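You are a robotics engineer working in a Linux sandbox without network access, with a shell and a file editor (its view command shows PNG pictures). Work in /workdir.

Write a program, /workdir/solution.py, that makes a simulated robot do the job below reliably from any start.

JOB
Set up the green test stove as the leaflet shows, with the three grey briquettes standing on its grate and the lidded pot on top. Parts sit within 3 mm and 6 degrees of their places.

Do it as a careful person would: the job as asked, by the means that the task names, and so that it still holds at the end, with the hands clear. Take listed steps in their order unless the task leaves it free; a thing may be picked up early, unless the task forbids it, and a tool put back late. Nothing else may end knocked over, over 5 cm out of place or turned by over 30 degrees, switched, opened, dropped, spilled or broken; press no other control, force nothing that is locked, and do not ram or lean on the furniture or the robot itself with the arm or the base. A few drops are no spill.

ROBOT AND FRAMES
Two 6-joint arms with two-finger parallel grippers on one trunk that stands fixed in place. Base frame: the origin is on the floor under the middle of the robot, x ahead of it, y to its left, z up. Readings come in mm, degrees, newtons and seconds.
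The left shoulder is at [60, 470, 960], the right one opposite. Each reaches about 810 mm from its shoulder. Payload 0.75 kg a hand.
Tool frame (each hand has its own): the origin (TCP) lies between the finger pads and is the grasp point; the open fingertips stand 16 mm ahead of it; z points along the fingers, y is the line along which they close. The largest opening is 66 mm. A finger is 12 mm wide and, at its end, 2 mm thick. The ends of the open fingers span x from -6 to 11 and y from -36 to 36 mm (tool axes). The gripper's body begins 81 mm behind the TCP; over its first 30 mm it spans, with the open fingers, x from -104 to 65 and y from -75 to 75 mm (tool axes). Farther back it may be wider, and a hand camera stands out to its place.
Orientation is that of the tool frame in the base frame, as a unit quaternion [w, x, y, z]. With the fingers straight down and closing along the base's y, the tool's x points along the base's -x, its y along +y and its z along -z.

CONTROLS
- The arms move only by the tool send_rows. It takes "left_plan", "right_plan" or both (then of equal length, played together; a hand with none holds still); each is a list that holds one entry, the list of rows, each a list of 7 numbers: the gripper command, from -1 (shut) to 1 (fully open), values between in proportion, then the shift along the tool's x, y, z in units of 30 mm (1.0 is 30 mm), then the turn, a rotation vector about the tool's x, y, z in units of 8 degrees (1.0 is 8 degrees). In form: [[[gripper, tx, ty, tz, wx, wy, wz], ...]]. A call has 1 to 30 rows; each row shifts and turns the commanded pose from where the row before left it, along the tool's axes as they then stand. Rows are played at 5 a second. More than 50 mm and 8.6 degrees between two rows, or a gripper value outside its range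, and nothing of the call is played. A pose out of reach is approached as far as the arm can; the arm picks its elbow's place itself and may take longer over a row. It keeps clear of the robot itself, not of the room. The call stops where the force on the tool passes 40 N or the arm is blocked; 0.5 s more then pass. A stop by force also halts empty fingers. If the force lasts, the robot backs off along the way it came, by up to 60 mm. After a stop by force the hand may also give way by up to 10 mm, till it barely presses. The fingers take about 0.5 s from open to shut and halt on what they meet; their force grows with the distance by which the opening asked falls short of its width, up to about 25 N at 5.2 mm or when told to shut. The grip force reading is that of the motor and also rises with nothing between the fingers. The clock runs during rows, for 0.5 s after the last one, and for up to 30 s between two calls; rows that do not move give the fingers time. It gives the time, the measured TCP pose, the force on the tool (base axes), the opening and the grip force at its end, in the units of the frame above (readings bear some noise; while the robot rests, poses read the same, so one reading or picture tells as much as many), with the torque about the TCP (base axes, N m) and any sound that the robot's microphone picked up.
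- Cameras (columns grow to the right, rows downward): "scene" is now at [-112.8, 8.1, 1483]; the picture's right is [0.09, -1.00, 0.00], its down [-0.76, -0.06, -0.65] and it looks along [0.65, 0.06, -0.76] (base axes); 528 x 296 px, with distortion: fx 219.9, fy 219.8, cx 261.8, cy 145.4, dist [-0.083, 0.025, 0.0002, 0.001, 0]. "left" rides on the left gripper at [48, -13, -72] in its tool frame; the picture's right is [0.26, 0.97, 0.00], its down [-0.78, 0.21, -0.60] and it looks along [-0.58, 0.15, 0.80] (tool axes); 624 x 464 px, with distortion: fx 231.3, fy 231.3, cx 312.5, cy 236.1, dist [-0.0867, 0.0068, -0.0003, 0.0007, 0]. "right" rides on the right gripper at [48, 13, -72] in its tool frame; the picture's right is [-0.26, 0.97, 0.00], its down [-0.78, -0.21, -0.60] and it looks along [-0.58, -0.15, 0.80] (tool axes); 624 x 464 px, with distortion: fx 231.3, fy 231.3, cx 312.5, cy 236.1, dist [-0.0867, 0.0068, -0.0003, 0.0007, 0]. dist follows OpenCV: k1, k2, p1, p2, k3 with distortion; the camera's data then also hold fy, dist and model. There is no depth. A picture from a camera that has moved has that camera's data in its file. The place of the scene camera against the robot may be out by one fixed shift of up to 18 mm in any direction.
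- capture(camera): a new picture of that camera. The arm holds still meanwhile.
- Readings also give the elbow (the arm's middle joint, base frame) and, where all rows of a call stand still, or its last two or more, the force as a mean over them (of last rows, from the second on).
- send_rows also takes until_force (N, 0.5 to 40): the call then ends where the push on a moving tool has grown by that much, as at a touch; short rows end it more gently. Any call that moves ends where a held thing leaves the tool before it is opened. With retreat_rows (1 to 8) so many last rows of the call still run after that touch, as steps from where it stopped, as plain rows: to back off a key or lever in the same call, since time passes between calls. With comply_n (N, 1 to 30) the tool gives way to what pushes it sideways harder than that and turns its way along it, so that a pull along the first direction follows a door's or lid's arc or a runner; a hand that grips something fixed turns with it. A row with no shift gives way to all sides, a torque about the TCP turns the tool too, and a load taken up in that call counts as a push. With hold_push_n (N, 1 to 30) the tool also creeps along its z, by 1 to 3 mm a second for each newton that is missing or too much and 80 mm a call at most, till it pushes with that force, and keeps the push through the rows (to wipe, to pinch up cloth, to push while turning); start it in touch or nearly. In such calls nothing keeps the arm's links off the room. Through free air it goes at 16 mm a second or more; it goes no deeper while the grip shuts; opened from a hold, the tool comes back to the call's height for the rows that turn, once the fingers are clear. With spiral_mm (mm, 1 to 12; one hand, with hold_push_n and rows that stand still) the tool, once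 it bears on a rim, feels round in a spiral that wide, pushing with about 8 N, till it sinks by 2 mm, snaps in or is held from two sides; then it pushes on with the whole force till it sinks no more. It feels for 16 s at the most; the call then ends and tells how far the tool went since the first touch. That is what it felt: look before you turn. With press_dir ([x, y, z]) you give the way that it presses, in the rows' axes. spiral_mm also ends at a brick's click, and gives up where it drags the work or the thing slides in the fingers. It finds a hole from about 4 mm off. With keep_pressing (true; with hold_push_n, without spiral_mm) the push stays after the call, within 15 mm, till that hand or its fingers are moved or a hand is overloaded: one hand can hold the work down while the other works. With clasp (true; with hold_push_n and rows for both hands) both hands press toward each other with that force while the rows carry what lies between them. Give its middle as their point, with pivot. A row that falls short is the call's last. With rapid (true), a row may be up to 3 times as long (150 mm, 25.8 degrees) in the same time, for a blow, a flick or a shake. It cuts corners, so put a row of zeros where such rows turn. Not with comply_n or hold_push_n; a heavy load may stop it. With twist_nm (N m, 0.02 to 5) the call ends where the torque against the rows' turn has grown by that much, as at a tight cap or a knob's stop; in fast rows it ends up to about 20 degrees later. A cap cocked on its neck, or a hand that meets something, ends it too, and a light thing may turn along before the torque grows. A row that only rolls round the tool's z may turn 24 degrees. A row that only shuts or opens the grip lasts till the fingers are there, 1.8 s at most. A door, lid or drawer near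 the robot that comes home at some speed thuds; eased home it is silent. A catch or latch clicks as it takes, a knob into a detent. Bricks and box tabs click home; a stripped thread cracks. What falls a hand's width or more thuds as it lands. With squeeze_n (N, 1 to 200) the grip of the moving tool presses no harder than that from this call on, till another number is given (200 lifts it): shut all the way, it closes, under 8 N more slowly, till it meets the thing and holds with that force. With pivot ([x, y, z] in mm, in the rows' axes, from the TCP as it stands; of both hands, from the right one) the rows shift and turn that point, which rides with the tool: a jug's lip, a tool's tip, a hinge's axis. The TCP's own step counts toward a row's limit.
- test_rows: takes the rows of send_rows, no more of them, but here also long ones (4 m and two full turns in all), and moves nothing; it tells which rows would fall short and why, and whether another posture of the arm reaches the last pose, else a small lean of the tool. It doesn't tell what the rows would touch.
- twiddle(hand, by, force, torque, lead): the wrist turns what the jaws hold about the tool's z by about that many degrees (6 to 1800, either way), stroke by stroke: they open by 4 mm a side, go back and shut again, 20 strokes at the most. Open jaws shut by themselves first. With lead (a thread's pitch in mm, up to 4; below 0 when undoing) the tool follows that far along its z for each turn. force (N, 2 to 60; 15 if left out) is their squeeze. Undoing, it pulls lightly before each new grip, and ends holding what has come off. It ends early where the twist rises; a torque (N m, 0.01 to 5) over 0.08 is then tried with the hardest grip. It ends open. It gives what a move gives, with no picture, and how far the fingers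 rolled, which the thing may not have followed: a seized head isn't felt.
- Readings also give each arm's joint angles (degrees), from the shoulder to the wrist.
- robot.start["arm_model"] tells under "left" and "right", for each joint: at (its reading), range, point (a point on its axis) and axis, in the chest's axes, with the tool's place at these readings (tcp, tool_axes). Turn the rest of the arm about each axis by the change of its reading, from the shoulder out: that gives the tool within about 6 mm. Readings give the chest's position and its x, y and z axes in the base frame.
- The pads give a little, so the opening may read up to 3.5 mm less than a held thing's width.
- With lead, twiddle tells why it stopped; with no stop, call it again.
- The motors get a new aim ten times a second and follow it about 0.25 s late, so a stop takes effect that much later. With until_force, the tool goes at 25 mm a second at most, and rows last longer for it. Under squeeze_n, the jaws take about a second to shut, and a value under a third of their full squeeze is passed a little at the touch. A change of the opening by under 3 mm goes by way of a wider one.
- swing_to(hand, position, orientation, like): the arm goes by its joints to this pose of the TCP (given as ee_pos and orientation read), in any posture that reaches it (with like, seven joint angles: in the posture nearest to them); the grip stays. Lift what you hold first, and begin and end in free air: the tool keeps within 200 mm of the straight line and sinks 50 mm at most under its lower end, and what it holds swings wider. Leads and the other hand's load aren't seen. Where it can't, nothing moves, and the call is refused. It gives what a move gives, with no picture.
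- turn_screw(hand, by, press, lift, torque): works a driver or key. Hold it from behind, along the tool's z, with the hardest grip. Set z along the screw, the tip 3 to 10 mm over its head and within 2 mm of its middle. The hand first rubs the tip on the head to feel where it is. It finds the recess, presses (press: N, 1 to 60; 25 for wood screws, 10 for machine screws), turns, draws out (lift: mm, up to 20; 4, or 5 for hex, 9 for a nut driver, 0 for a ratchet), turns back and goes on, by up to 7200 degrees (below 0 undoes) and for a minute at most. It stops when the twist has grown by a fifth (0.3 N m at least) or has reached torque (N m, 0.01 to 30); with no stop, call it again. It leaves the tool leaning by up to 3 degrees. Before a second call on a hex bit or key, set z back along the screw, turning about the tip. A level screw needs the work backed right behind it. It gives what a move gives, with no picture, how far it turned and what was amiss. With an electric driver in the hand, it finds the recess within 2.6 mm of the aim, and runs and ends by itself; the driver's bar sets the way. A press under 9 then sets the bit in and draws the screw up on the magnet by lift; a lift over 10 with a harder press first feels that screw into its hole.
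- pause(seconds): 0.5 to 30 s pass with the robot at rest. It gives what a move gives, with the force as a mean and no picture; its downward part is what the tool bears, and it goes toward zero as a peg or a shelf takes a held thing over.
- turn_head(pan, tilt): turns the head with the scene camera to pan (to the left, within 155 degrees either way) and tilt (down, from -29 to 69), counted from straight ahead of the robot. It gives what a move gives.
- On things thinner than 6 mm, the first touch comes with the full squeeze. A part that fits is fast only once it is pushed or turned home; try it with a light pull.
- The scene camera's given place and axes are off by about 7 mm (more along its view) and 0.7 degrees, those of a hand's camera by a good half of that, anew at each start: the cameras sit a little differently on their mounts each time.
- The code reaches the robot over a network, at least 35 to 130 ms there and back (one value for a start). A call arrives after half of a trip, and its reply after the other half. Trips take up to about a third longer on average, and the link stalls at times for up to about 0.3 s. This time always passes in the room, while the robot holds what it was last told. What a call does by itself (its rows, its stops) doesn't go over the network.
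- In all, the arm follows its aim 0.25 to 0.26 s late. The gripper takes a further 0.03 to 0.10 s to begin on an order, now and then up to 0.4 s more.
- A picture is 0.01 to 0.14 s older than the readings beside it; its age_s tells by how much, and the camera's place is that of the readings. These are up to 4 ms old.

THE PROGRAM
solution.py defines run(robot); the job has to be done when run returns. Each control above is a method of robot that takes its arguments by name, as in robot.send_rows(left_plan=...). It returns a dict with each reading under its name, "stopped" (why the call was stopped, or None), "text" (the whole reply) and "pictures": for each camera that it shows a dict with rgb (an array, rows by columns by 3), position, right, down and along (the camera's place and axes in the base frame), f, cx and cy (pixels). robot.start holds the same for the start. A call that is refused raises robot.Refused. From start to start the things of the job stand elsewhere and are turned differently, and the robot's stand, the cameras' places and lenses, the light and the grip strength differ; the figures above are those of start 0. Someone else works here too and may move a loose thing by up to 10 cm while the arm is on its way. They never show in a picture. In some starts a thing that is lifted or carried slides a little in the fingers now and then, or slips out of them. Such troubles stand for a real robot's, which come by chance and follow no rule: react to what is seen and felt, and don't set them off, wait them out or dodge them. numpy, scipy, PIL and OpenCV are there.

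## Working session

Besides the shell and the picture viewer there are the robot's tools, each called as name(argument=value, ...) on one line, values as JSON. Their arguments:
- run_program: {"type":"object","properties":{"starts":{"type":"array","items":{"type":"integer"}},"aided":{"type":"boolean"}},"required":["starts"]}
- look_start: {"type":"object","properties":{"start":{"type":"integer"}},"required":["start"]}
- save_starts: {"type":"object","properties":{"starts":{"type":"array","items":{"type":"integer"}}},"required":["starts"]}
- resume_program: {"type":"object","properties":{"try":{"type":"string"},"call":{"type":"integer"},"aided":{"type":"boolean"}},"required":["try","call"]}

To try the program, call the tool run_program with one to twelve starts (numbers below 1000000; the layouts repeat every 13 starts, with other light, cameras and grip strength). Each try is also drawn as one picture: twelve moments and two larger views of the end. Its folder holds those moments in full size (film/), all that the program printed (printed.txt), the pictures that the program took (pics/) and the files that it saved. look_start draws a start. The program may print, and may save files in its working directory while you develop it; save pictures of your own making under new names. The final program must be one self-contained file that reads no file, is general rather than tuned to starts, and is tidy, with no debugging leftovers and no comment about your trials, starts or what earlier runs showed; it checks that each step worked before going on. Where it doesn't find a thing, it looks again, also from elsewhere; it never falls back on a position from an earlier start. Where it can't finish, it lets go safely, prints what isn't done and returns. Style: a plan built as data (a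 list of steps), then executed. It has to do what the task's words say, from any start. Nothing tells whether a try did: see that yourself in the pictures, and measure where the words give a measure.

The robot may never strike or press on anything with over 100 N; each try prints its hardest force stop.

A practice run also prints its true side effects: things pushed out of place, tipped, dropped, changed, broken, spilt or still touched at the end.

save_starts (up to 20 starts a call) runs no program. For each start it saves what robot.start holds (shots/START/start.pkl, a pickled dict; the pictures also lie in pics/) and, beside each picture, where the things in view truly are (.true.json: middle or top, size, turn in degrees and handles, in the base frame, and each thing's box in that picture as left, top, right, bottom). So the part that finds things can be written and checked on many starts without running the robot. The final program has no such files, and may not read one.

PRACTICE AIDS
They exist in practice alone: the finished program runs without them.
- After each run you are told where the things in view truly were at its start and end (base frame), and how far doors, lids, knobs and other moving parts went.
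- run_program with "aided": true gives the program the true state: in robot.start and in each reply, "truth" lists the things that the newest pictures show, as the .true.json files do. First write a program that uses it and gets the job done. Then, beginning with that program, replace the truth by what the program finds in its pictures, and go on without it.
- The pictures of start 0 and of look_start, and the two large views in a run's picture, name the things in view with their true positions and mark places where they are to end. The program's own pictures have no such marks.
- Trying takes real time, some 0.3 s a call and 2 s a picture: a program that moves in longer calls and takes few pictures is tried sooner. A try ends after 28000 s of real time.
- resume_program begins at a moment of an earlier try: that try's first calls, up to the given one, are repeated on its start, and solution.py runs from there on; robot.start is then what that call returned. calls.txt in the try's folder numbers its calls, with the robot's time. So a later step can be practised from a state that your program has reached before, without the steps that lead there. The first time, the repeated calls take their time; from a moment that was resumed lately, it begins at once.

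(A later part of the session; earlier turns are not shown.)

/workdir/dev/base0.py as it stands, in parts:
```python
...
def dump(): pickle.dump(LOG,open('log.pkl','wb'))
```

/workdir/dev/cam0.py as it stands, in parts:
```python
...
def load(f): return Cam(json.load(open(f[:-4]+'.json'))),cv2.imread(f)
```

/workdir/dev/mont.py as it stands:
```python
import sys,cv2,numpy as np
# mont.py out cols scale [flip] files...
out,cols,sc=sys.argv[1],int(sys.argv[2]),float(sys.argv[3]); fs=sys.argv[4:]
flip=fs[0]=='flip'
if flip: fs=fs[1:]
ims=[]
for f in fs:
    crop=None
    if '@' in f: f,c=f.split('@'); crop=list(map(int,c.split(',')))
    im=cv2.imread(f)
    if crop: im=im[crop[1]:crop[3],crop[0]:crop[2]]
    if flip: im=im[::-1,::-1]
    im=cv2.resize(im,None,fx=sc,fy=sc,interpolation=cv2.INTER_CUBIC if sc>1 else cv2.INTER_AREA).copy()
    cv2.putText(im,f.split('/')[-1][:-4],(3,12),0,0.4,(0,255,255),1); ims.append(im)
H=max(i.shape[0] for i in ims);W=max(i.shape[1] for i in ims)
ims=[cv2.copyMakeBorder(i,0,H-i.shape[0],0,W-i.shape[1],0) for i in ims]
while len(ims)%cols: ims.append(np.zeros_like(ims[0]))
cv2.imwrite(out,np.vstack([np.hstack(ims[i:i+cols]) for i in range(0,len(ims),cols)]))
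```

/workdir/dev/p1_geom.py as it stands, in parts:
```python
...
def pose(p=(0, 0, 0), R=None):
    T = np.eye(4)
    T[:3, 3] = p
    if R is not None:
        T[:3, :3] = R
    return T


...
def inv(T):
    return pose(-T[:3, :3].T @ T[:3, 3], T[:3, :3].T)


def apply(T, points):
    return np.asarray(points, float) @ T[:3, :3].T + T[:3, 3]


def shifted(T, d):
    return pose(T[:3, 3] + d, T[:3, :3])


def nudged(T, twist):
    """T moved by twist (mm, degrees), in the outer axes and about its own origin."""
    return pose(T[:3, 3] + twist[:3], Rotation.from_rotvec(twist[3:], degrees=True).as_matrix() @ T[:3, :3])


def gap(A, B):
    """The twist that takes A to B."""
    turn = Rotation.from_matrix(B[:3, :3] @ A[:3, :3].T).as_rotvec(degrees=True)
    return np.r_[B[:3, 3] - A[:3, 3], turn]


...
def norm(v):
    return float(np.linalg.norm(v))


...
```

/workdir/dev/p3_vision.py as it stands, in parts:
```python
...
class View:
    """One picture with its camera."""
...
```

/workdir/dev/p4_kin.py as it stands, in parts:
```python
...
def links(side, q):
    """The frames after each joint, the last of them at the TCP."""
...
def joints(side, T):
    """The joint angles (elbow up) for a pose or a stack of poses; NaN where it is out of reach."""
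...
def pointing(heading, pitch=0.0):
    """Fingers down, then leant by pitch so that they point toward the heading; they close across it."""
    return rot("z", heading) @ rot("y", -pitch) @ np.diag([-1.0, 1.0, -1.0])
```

```bash
cd /workdir
cat > dev/p5_arm.py <<'E'


# ---------------------------------------------------------------- driving an arm

WEIGHTS = np.array([0.00166, 0.00127, 0.0009])      # at elbow, wrist and TCP: degrees of shoulder sag per mm of lever
SOFTNESS = np.array([0, 1, 0.66, 3.0, 2.0, 0])      # of each joint, against the shoulder
FRICTION = np.array([0.2, 0.4, 0.42, 0.18, 0.28, 0.3])


class Trouble(Exception):
    """A move did not go as meant; the step is taken up again from what can be seen."""


def eased(n):
    t = np.arange(1, n + 1) / n
    return t * t * (3 - 2 * t)


class Arm:
    """One arm: where it truly is for given readings, and what to command so that it gets to given readings."""

    DOUBT = np.r_[0.7, 0.7, 0.7, 3.5, 3, 3.5, 5, 5, 3, 1.2, 1.2, 1.2, 0.3, 0.3, 0.3]

    def __init__(self, robot, side):
        self.robot, self.side = robot, side
        self.error = np.zeros(15)               # joint zeros, shift of the base, twist of the hand
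        self.nominal = inv(self.reading(robot.start)) @ View(robot.start["pictures"][side]).T
        self.mount = self.nominal
        self.aim = None                         # the commanded pose, where it is known
        self.lean, self.trim = np.zeros(6), np.zeros(6)
        self.grip, self.travel, self.load = 1.0, 0.0, None
        self.note(robot.start)

    def reading(self, reply):
        w, x, y, z = reply[self.side + "_orientation"]
        return pose(reply[self.side + "_ee_pos"], Rotation.from_quat([x, y, z, w]).as_matrix())

    def note(self, reply):
        self.q = joints(self.side, self.reading(reply))
        self.opening = reply[self.side + "_opening"]

    def correct(self, step):
        self.error = self.error + step

    def tool(self, q=None, error=None):
        """The true pose of the TCP at these joint readings."""
        q, error = self.q if q is None else q, self.error if error is None else error
        return shifted(links(self.side, q + error[:6])[-1] @ nudged(np.eye(4), error[9:]), error[6:9])

    def camera(self):
        return self.tool() @ self.mount

    def slope(self):
        """How the camera's pose changes with each of the arm's errors."""
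        here = self.camera()
        return np.array([gap(here, self.tool(error=self.error + 0.01 * e) @ self.mount) / 0.01 for e in np.eye(15)]).T

    def solve(self, T):
        """The joint readings at which the TCP truly has this pose (or stack of poses)."""
        return joints(self.side, pose(-self.error[6:9]) @ T @ inv(nudged(np.eye(4), self.error[9:]))) - self.error[:6]

    def command(self, q):
        """The pose to ask for so that the joints come to q in spite of gravity and friction."""
        frames = np.array(links(self.side, q))
        origins, sag = frames[:, :3, 3], np.zeros(6)
        for j, column in ((1, 1), (2, 1), (3, 2), (4, 1)):
            moment = np.cross((origins[[2, 4, 5]] - origins[j]), (0, 0, -1)) @ frames[j, :3, column]
            sag[j] = SOFTNESS[j] * (WEIGHTS * moment)[(j > 1) + (j > 2):].sum()
        band = FRICTION + 0.57 * np.abs(sag) * (0, 1, 0, 0, 0, 0)
        return links(self.side, q - sag + band * self.lean + self.trim)[-1]

    def sync(self):
        self.lean = np.zeros(6)
        self.aim = self.command(self.q)
        x, y, z, w = Rotation.from_matrix(self.aim[:3, :3]).as_quat().tolist()
        try:
            self.note(self.robot.swing_to(hand=self.side, position=self.aim[:3, 3].tolist(), orientation=[w, x, y, z]))
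        except self.robot.Refused:
            self.aim = links(self.side, self.q)[-1]

    def play(self, poses, **options):
        """Sends rows that lead the commanded pose through these poses."""
        rows = []
        for T in poses:
            whole = gap(self.aim, T)
            parts = max(1, math.ceil(norm(whole[:3]) / 45), math.ceil(norm(whole[3:]) / 8))
            for _ in range(parts):
                R = self.aim[:3, :3].T
                rows.append([self.grip, *(R @ whole[:3] / parts / 30).tolist(), *(R @ whole[3:] / parts / 8).tolist()])
                self.aim = nudged(self.aim, whole / parts)
        for first in range(0, len(rows), 30):
            reply = self.robot.send_rows(**{self.side + "_plan": [rows[first:first + 30]]}, **options)
            self.note(reply)
            if reply["stopped"]:
                self.aim = None
                raise Trouble(f"the {self.side} arm was stopped: {reply['stopped']}")

    def follow(self, path, free=True):
        """Leads the joints along a path. After a move in free air, what was missed trims later commands."""
        if not np.isfinite(path).all():
            raise Trouble(f"the way leads out of the {self.side} arm's reach")
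        if self.aim is None:
            self.sync()
        path = np.r_[[self.q], path]
        poses = []
        for i, q in enumerate(path[:-1]):
            self.lean = np.clip(self.lean + (path[min(i + 2, len(path) - 1)] - q) / 0.08, -1, 1)
            poses.append(self.command(q))
        self.play(poses + [self.command(path[-1])])
        self.travel += np.abs(np.diff(path, axis=0)).max(1).sum()
        if free:
            self.trim = np.clip(self.trim + 0.4 * np.clip(path[-1] - self.q, -0.6, 0.6), -1.5, 1.5)

    def line(self, T, step=20.0, start=None):
        """Joint angles along the straight way to a pose, with a soft start and end."""
        start = self.tool() if start is None else start
        whole = gap(start, T)
        n = max(2, math.ceil(1.5 * max(norm(whole[:3]), 4 * norm(whole[3:])) / step))
        return self.solve(np.array([nudged(start, whole * t) for t in eased(n)]))

    def arc(self, q, start=None):
        """Joint angles that change evenly up to q, with a soft start and end."""
        start = self.q if start is None else start
        n = max(2, math.ceil(1.5 * np.abs((q - start) / (4, 4, 5, 7, 7, 8)).max()))
        return start + eased(n)[:, None] * (q - start)

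    def settle(self, T, within=0.5, point=(0, 0, 0), tries=6):
        """Goes to a pose and corrects till a point of the tool lies sideways within so many mm of its aim."""
        for _ in range(tries):
            self.follow(self.line(T, 12))
            miss = apply(self.tool(), point) - apply(T, point)
            if norm(miss * (1, 1, 0.4)) < within:
                break

    def relax(self):
        """The command that leaves the joints at rest where they are."""
        if self.aim is None:
            self.sync()
        self.lean = np.zeros(6)
        return self.command(self.q)

    def jaws(self, opening, **options):
        rest = self.relax()
        self.play([rest])
        self.grip = float(np.clip(opening / 33 - 1, -1, 1))
        self.play([rest] * 3, **options)
E
cat > dev/e6.py <<'E'
import pickle
PARK = {"left": pose((300, 560, 1130), pointing(20, 10)), "right": pose((300, -560, 1130), pointing(-20, 10))}
def run(robot):
    A={s:Arm(robot,s) for s in('left','right')}; LOG=[]; ERR=[]
    for s,a in A.items():
        T=a.tool(); a.follow(np.r_[a.line(shifted(T,(0,0,max(1,1110-T[2,3]))))]); a.follow(a.arc(a.solve(PARK[s])))
    robot.turn_head(pan=0,tilt=50); sc=dict(robot.capture(camera='scene'))
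    S=np.array([t['centre'] for t in sc['truth'] if 'stove body' in t['name']][0])
    rng=np.random.default_rng(0)
    for s,a in A.items():
        Ts={'left':[pose((S[0]-130,S[1]+100,1070),pointing(-35,-10)),pose((S[0]-130,S[1]+40,960),pointing(-35,-10)),pose((S[0]+60,S[1]+120,1000),pointing(-25,15))],
            'right':[pose((S[0]-130,S[1]-330,1040),pointing(30,-10)),pose((S[0]-130,S[1]-300,940),pointing(30,-10)),pose((S[0]-90,S[1]-130,940),pointing(45,25))]}[s]
        for T in Ts:
            a.follow(a.arc(a.solve(T))); e=[gap(T,a.tool())]
            c=robot.capture(camera=s); LOG.append((s,c['pictures'][s],a.opening))
            for i in range(4): a.follow(a.line(T,12)); e.append(gap(T,a.tool()))
            T2=shifted(T,(0,0,-8)); a.follow(a.line(T2,4)); e.append(gap(T2,a.tool()))
            ERR.append(e)
        a.follow(a.line(shifted(a.tool(),(0,0,60)))); a.follow(a.arc(a.solve(pose((300,150 if s=='left' else -300,1110),pointing(0,10))))); a.follow(a.arc(a.solve(PARK[s])))
    pickle.dump((LOG,dict(robot.start),sc,ERR),open('log.pkl','wb'))
E
cat dev/p1_geom.py dev/p2_parts.py dev/p3_vision.py dev/p4_kin.py dev/p5_arm.py dev/e6.py > solution.py
```

```text
(no output)
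```

run_program(starts=[4], aided=true)

```text
start 4: the program crashed; ended at 19 s after 8 calls; force stops 0; side effects: none; picture: runs/010_start4/film.png
truly, at the start (base frame, mm): silver ash pan middle [384.0, -299.0, 764.0], turned 178.0 degrees; black grate middle [533.0, 225.0, 774.0], turned -94.0 degrees; grey test briquette middle [472.0, -263.0, 783.0], turned -77.0 degrees; grey test briquette middle [575.0, -261.0, 783.0], turned -83.0 degrees; grey test briquette middle [539.0, -326.0, 783.0], turned -106.0 degrees; clay fire ring middle [533.0, -157.0, 787.0], turned 88.0 degrees; black pot rest middle [352.0, 7.0, 770.0], turned 97.0 degrees; black pot rest middle [359.0, 170.0, 770.0], turned -53.0 degrees; black pot rest middle [418.0, 193.0, 770.0], turned 55.0 degrees; silver test pot middle [741.0, 145.0, 780.0], turned -39.0 degrees; silver pot lid middle [688.0, -268.0, 768.0], turned -173.0 degrees; green stove body middle [500.0, 50.0, 785.0], turned -45.0 degrees; pink serving spoon middle [697.0, -13.0, 757.0], turned 166.0 degrees
truly, at the end (base frame, mm): silver ash pan middle [384.0, -299.0, 764.0], turned 178.0 degrees; black grate middle [533.0, 225.0, 774.0], turned -94.0 degrees; grey test briquette middle [472.0, -263.0, 783.0], turned -77.0 degrees; grey test briquette middle [575.0, -261.0, 783.0], turned -83.0 degrees; grey test briquette middle [539.0, -326.0, 783.0], turned -106.0 degrees; clay fire ring middle [533.0, -157.0, 787.0], turned 88.0 degrees; black pot rest middle [352.0, 7.0, 770.0], turned 97.0 degrees; black pot rest middle [359.0, 170.0, 770.0], turned -53.0 degrees; black pot rest middle [418.0, 193.0, 770.0], turned 55.0 degrees; silver test pot middle [741.0, 145.0, 780.0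], turned -39.0 degrees; silver pot lid middle [688.0, -268.0, 768.0], turned -173.0 degrees; stove leaflet middle [474.0, 515.0, 883.0], turned -90.0 degrees
Traceback (most recent call last):
  File "solution.py", line 632, in run
    S=np.array([t['centre'] for t in sc['truth'] if 'stove body' in t['name']][0])
               ~~~~~~~~~~~~~~~~~~~~~~~~~~~~~~~~~~~~~~~~~~~~~~~~~~~~~~~~~~~~~~~^^^
IndexError: list index out of range
```

```bash
cd /workdir; cat runs/010_start4/calls.txt; ls runs/010_start4/pics; python3 dev/mont.py pics/m.png 1 1.6 runs/010_start4/pics/$(ls runs/010_start4/pics | grep scene.png | tail -1)
```

```text
1 0.8 s swing_to
2 3.7 s send_rows
3 10.3 s send_rows
4 11.2 s swing_to
5 12.4 s send_rows
6 17.6 s send_rows
7 19.0 s turn_head
8 19.1 s capture
000_left.json
000_left.png
000_right.json
000_right.png
000_scene.json
000_scene.png
010_scene.json
010_scene.png
```

View /workdir/pics/m.png

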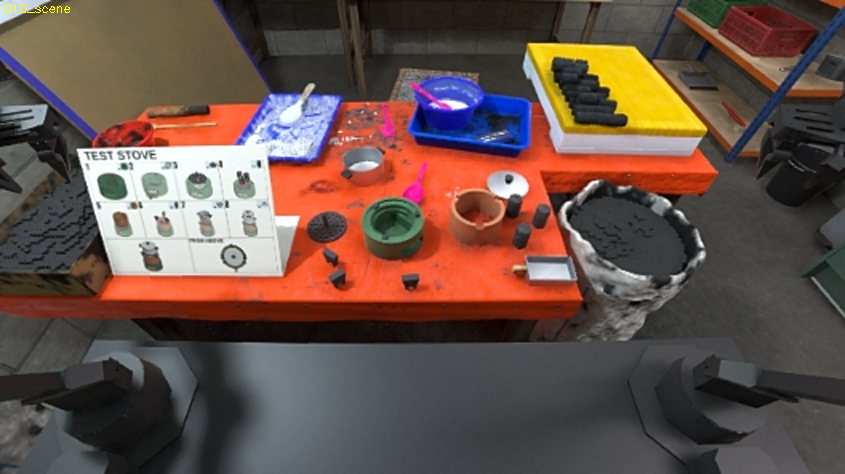

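```bash
cd /workdir; sed -i "s/for t in sc\['truth'\] if 'stove body'/for t in robot.start['truth']+sc['truth'] if 'stove body'/" dev/e6.py; cat dev/p1_geom.py dev/p2_parts.py dev/p3_vision.py dev/p4_kin.py dev/p5_arm.py dev/e6.py > solution.py
```

```text
(no output)
```

run_program(starts=[4,6], aided=true)

```text
start 4: the program ran to its end; ended at 101 s after 57 calls; force stops 0; side effects: none; picture: runs/011_start4/film.png
truly, at the start (base frame, mm): silver ash pan middle [384.0, -299.0, 764.0], turned 178.0 degrees; black grate middle [533.0, 225.0, 774.0], turned -94.0 degrees; grey test briquette middle [472.0, -263.0, 783.0], turned -77.0 degrees; grey test briquette middle [575.0, -261.0, 783.0], turned -83.0 degrees; grey test briquette middle [539.0, -326.0, 783.0], turned -106.0 degrees; clay fire ring middle [533.0, -157.0, 787.0], turned 88.0 degrees; black pot rest middle [352.0, 7.0, 770.0], turned 97.0 degrees; black pot rest middle [359.0, 170.0, 770.0], turned -53.0 degrees; black pot rest middle [418.0, 193.0, 770.0], turned 55.0 degrees; silver test pot middle [741.0, 145.0, 780.0], turned -39.0 degrees; silver pot lid middle [688.0, -268.0, 768.0], turned -173.0 degrees; green stove body middle [500.0, 50.0, 785.0], turned -45.0 degrees; pink serving spoon middle [697.0, -13.0, 757.0], turned 166.0 degrees
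truly, at the end (base frame, mm): silver ash pan middle [384.0, -299.0, 764.0], turned 178.0 degrees; black grate middle [533.0, 225.0, 774.0], turned -94.0 degrees; grey test briquette middle [472.0, -263.0, 783.0], turned -77.0 degrees; grey test briquette middle [575.0, -261.0, 783.0], turned -83.0 degrees; grey test briquette middle [539.0, -326.0, 783.0], turned -106.0 degrees; clay fire ring middle [533.0, -157.0, 787.0], turned 88.0 degrees; black pot rest middle [352.0, 7.0, 770.0], turned 97.0 degrees; black pot rest middle [359.0, 170.0, 770.0], turned -53.0 degrees; black pot rest middle [418.0, 193.0, 770.0], turned 55.0 degrees; silver test pot middle [741.0, 145.0, 780.0], turned -39.0 degrees; silver pot lid middle [688.0, -268.0, 768.0], turned -173.0 degrees; stove leaflet middle [474.0, 515.0, 883.0], turned -90.0 degrees

start 6: the program ran to its end; ended at 104 s after 58 calls; force stops 0; side effects: none; picture: runs/011_start6/film.png
truly, at the start (base frame, mm): silver ash pan middle [286.0, -118.0, 764.0], turned 13.0 degrees; black grate middle [418.0, 322.0, 774.0], turned -96.0 degrees; grey test briquette middle [335.0, -237.0, 783.0], turned 113.0 degrees; grey test briquette middle [439.0, -153.0, 783.0], turned -101.0 degrees; grey test briquette middle [422.0, -210.0, 783.0], turned 168.0 degrees; clay fire ring middle [420.0, -40.0, 787.0], turned -90.0 degrees; black pot rest middle [265.0, 285.0, 770.0], turned -164.0 degrees; black pot rest middle [241.0, 198.0, 770.0], turned -34.0 degrees; black pot rest middle [254.0, 110.0, 770.0], turned -58.0 degrees; silver test pot middle [590.0, 296.0, 780.0], turned -89.0 degrees; silver pot lid middle [581.0, -67.0, 768.0], turned -97.0 degrees; green stove body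 middle [400.0, 150.0, 785.0], turned -45.0 degrees; pink serving spoon middle [597.0, 87.0, 757.0], turned 166.0 degrees
truly, at the end (base frame, mm): silver ash pan middle [286.0, -118.0, 764.0], turned 13.0 degrees; black grate middle [418.0, 322.0, 774.0], turned -96.0 degrees; grey test briquette middle [335.0, -237.0, 783.0], turned 113.0 degrees; grey test briquette middle [439.0, -153.0, 783.0], turned -101.0 degrees; grey test briquette middle [422.0, -210.0, 783.0], turned 168.0 degrees; clay fire ring middle [420.0, -40.0, 787.0], turned -90.0 degrees; black pot rest middle [265.0, 285.0, 770.0], turned -164.0 degrees; black pot rest middle [241.0, 198.0, 770.0], turned -34.0 degrees; black pot rest middle [254.0, 110.0, 770.0], turned -58.0 degrees; silver test pot middle [590.0, 296.0, 780.0], turned -89.0 degrees; silver pot lid middle [581.0, -67.0, 768.0], turned -97.0 degrees; stove leaflet middle [399.0, 613.0, 883.0], turned -89.0 degrees
```

```bash
cd /workdir; python3 - <<'E'
exec(open('dev/vis.py').read())
for f in sorted(glob.glob('runs/011*/log.pkl')):
    LOG,st,sc,ERR=pickle.load(open(f,'rb'))
    for e in ERR: print(' | '.join(' '.join('%4.1f'%x for x in k[:3])+' %3.1f'%norm(k[3:]) for k in e))
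E
python3 dev/mont.py pics/m.png 3 0.7 flip $(ls runs/011_start4/pics/*_{left,right}.png | grep -v 000_)
```

```text
-0.9 -0.4 -1.0 0.6 |  0.1  0.6  0.1 0.4 | -0.6  0.6 -1.6 0.6 |  0.2 -0.9  2.1 0.7 |  0.6  0.3  0.3 0.1 | -0.8 -0.4  0.8 0.3
-0.8  1.0  0.2 0.1 |  0.0 -1.2 -1.7 0.1 | -0.2  0.4  0.3 0.4 |  0.1  0.9 -0.9 0.4 |  1.0  1.1 -0.5 0.2 | -0.1 -1.4  4.1 0.5
 0.1  1.3 -2.6 0.4 |  0.6 -0.9 -1.2 0.4 | -0.8 -0.9  0.2 0.3 | -0.5  0.2  1.2 0.3 |  0.0  0.4 -1.6 0.5 |  1.2  0.5  0.8 0.4
-0.9 -0.3  0.6 0.5 |  0.9  0.6 -0.7 0.3 | -0.5  0.4 -0.1 0.2 |  0.4 -1.0  1.5 0.4 |  0.3  1.6 -0.6 0.2 | -0.0  0.1 -0.7 0.1
-1.5 -0.2  1.8 0.2 | -0.5 -0.1 -0.8 0.3 |  0.3 -1.1 -0.7 0.4 | -0.2  0.5  0.7 0.3 | -0.4  1.0  0.5 0.1 |  1.8 -0.9 -0.1 0.1
 0.5 -0.3  0.2 0.1 |  0.0  2.1  0.6 0.4 |  0.1 -1.2  1.0 0.1 |  0.2 -0.1 -0.6 0.2 | -0.5  1.1 -0.4 0.2 |  0.6 -0.5 -0.4 0.3
-1.3  0.2 -0.5 0.6 |  1.3 -1.7  0.2 0.6 | -1.4  0.8  1.1 0.1 |  1.2 -1.5 -0.6 0.4 | -0.3  0.8  0.0 0.2 |  0.3  0.4 -1.2 0.5
 0.1 -1.0  0.5 0.2 | -0.9  0.4 -0.9 0.1 | -0.2  1.3 -0.1 0.5 |  0.3  0.2  0.1 0.1 | -0.3 -1.7  0.2 0.3 |  0.8  1.0  0.0 0.1
 0.3 -0.4 -1.4 0.2 | -0.6  0.7  1.2 0.2 |  0.2 -0.2 -0.2 0.2 | -0.9 -0.2 -0.5 0.2 |  0.2  0.1 -0.6 0.2 |  0.3 -0.4  1.4 0.1
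-1.0  0.0  1.0 0.3 | -0.5  0.5 -1.1 0.2 | -0.3  0.7  0.9 0.2 |  0.0 -0.1  0.4 0.3 | -0.2 -0.9  0.5 0.3 | -0.3  0.1 -0.5 0.2
 0.2 -0.3  0.1 0.3 |  0.4  0.2 -0.9 0.3 | -0.3 -0.0  0.8 0.1 |  0.5  0.9  1.0 0.5 |  0.0 -1.1 -0.6 0.4 | -0.3  0.4  0.3 0.3
-0.9  0.7  0.5 0.1 |  0.8  2.2  1.5 0.7 |  0.5 -2.1 -2.7 0.4 |  0.3 -0.3 -0.1 0.2 | -0.8 -0.1  1.7 0.1 |  1.7 -0.2 -0.2 0.1
```

View /workdir/pics/m.png

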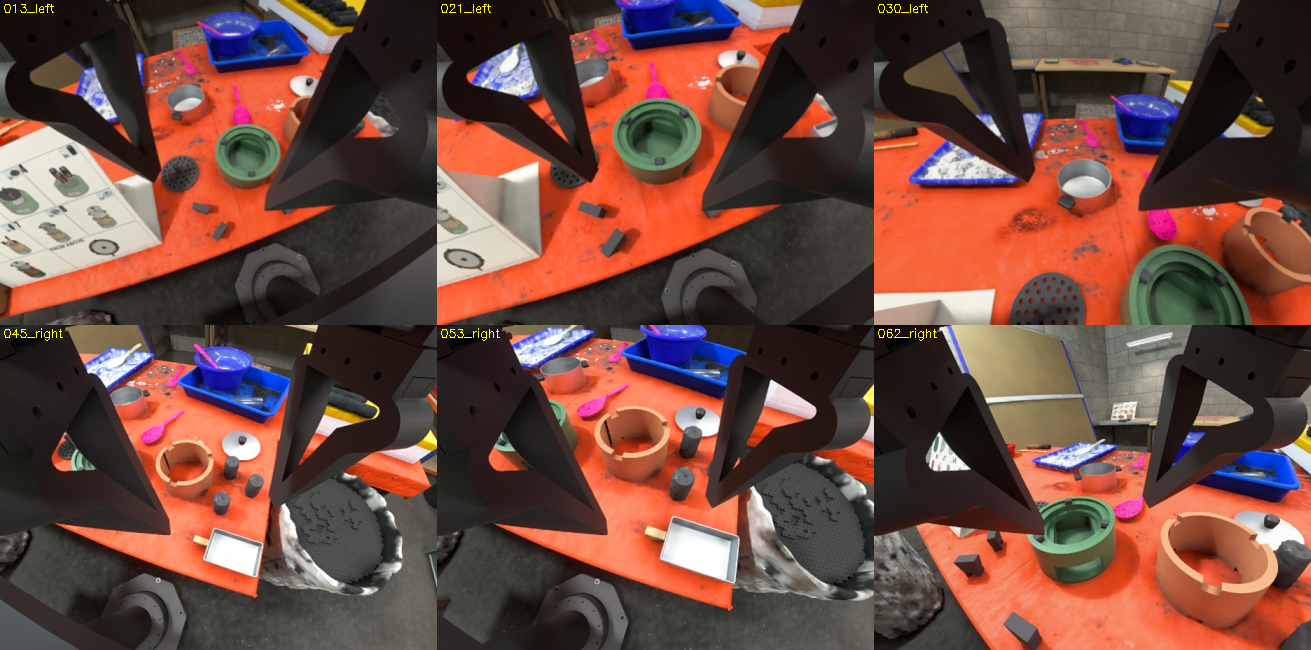

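```bash
cd /workdir; cat > dev/e7.py <<'E'
import pickle
def run(robot):
    a=Arm(robot,'left'); rng=np.random.default_rng(0); LOG=[]
    for name,eps,g,k in (('A',[.3,.15,.4,.4,.5,.5],0.3,1),('B',[2,.2,2,2,2,2],0.7,1),('C',[2,.2,2,2,2,2],0.4,1),('D',[.6,.25,.6,.8,.8,.8],0.5,1),('Z',[99]*6,0,1)):
        E=[]
        for rep in range(4):
            T=pose((450,60,930)+rng.normal(size=3)*(30,30,10),pointing(-40+rng.normal()*30,20))
            a.follow(a.line(shifted(T,(0,0,40)))); a.follow(a.line(T,12)); e=[gap(T,a.tool())]; q=a.solve(T)
            for i in range(6):
                d=q-a.q; a.lean=np.clip(a.lean+d/np.array(eps),-1,1); a.trim+=g*d*(1,.5,1,1,1,1) if i else 0
                a.play([a.command(q)]); e.append(gap(T,a.tool())); LOG.append((name,d,q-a.q))
            E.append(e)
        E=np.array(E); print(name,'xy',np.sqrt((E[:,:,:2]**2).mean((0,2))).round(2),'z',np.sqrt((E[:,:,2]**2).mean(0)).round(2),'rot',np.sqrt((E[:,1:,3:]**2).mean()).round(2))
        D=np.array([l[2] for l in LOG if l[0]==name]); print('   joints',D.std(0).round(2))
E
cat dev/p1_geom.py dev/p2_parts.py dev/p3_vision.py dev/p4_kin.py dev/p5_arm.py dev/e7.py > solution.py
```

```text
(no output)
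```

run_program(starts=[2], aided=true)

```text
start 2: the program ran to its end; ended at 197 s after 162 calls; force stops 0; side effects: none; picture: runs/012_start2/film.png
truly, at the start (base frame, mm): silver ash pan middle [382.0, -223.0, 764.0], turned -91.0 degrees; black grate middle [469.0, 274.0, 774.0], turned -88.0 degrees; grey test briquette middle [433.0, -295.0, 783.0], turned 79.0 degrees; grey test briquette middle [323.0, -111.0, 783.0], turned -13.0 degrees; grey test briquette middle [494.0, -200.0, 783.0], turned -90.0 degrees; clay fire ring middle [432.0, -94.0, 787.0], turned -94.0 degrees; black pot rest middle [300.0, -13.0, 770.0], turned 59.0 degrees; black pot rest middle [333.0, 304.0, 770.0], turned 13.0 degrees; black pot rest middle [284.0, 375.0, 770.0], turned -139.0 degrees; silver test pot middle [630.0, 293.0, 780.0], turned -78.0 degrees; silver pot lid middle [614.0, -126.0, 768.0], turned -137.0 degrees; green stove body middle [450.0, 100.0, 785.0], turned -45.0 degrees; pink serving spoon middle [647.0, 38.0, 757.0], turned 166.0 degrees
truly, at the end (base frame, mm): silver ash pan middle [382.0, -223.0, 764.0], turned -91.0 degrees; black grate middle [469.0, 274.0, 774.0], turned -88.0 degrees; grey test briquette middle [433.0, -295.0, 783.0], turned 79.0 degrees; grey test briquette middle [323.0, -111.0, 783.0], turned -13.0 degrees; grey test briquette middle [494.0, -200.0, 783.0], turned -90.0 degrees; clay fire ring middle [432.0, -94.0, 787.0], turned -94.0 degrees; black pot rest middle [300.0, -13.0, 770.0], turned 59.0 degrees; black pot rest middle [333.0, 304.0, 770.0], turned 13.0 degrees; black pot rest middle [284.0, 375.0, 770.0], turned -139.0 degrees; silver test pot middle [630.0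, 293.0, 780.0], turned -78.0 degrees; silver pot lid middle [614.0, -126.0, 768.0], turned -137.0 degrees; green stove body middle [450.0, 100.0, 785.0], turned -45.0 degrees; pink serving spoon middle [647.0, 38.0, 757.0], turned 166.0 degrees
A xy [0.93 0.63 0.62 0.47 0.56 0.52 0.81] z [1.49 2.32 0.74 0.69 1.21 1.12 1.14] rot 0.14
   joints [0.08 0.1  0.19 0.15 0.16 0.22]
B xy [1.32 1.33 1.13 0.62 0.96 0.63 0.91] z [1.12 1.47 2.19 1.56 1.46 0.48 1.16] rot 0.2
   joints [0.05 0.12 0.27 0.13 0.2  0.21]
C xy [0.94 0.54 0.56 0.44 0.73 0.71 0.79] z [1.1  1.1  1.1  1.01 1.07 1.34 1.36] rot 0.17
   joints [0.05 0.12 0.22 0.15 0.24 0.18]
D xy [1.2  1.31 0.6  0.73 0.63 0.76 1.08] z [1.7  1.27 1.75 1.87 1.08 0.88 2.42] rot 0.22
   joints [0.07 0.15 0.23 0.2  0.27 0.23]
Z xy [1.16 1.44 1.37 1.35 1.38 1.37 1.37] z [1.58 2.51 3.2  3.44 3.79 5.13 5.8 ] rot 0.31
   joints [0.13 0.36 0.18 0.34 0.18 0.38]
```

```bash
cd /workdir; python3 - <<'E'
s=open('dev/p5_arm.py').read()
a=s.index("    def follow(self"); b=s.index("    def line(self")
s=s[:a]+'''    def follow(self, path, free=True):
        """Leads the joints along a path. After a move in free air, what was missed trims later commands."""
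        if not np.isfinite(path).all():
            raise Trouble(f"the way leads out of the {self.side} arm's reach")
        if self.aim is None:
            self.sync()
        path, poses = np.r_[[self.q], path], []
        for i in range(int(len(path) == 2), len(path)):
            ahead = path[min(i + 2, len(path) - 1)] - path[max(i - 1, 0)]
            self.lean = np.clip(self.lean + ahead / SLIP, -1, 1)
            poses.append(self.command(path[i]))
        self.lean[1] = 0                        # else the shoulder creeps on
        self.play(poses + [poses[-1], self.command(path[-1])])
        self.travel += np.abs(np.diff(path, axis=0)).max(1).sum()
        if free:
            self.trim = np.clip(self.trim + 0.25 * np.clip(path[-1] - self.q, -0.6, 0.6), -1.5, 1.5)

'''+s[b:]
s=s.replace("FRICTION = np.array([0.2, 0.4, 0.42, 0.18, 0.28, 0.3])\n","FRICTION = np.array([0.2, 0.4, 0.42, 0.18, 0.28, 0.3])     # degrees by which each joint trails its command\nSLIP = np.array([0.3, 0.15, 0.4, 0.4, 0.5, 0.5])           # degrees of motion over which that builds up\n")
s=s.replace('''        for _ in range(tries):
            self.follow(self.line(T, 12))
''','''        for _ in range(tries):
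            self.follow(self.line(T, 12) if norm(gap(self.tool(), T)) > 4 else self.solve(T)[None])
''')
open('dev/p5_arm.py','w').write(s)
s=open('dev/e6.py').read()
a=s.index("        Ts={"); b=s.index("        a.follow(a.line(shifted(a.tool(),(0,0,60)")
s=s[:a]+'''        Ts={'left':[pose((S[0]-90,S[1]+120,1060),pointing(-25,15)),pose((S[0]+20,S[1]+100,980),pointing(-35,5))],
            'right':[pose((S[0]-70,S[1]-340,1020),pointing(25,15)),pose((S[0]-60,S[1]-180,950),pointing(45,30))]}[s]
        for T in Ts:
            a.follow(a.arc(a.solve(T))); e=[gap(T,a.tool())]
            c=robot.capture(camera=s); LOG.append((s,c['pictures'][s],a.opening))
            for i in range(3): a.follow(a.solve(T)[None]); e.append(gap(T,a.tool()))
            T2=shifted(T,(0,0,-8)); a.follow(a.line(T2,4)); e.append(gap(T2,a.tool()))
            ERR.append(e)
'''+s[b:]
open('dev/e6.py','w').write(s)
E
cat dev/p1_geom.py dev/p2_parts.py dev/p3_vision.py dev/p4_kin.py dev/p5_arm.py dev/e6.py > solution.py
```

```text
(no output)
```

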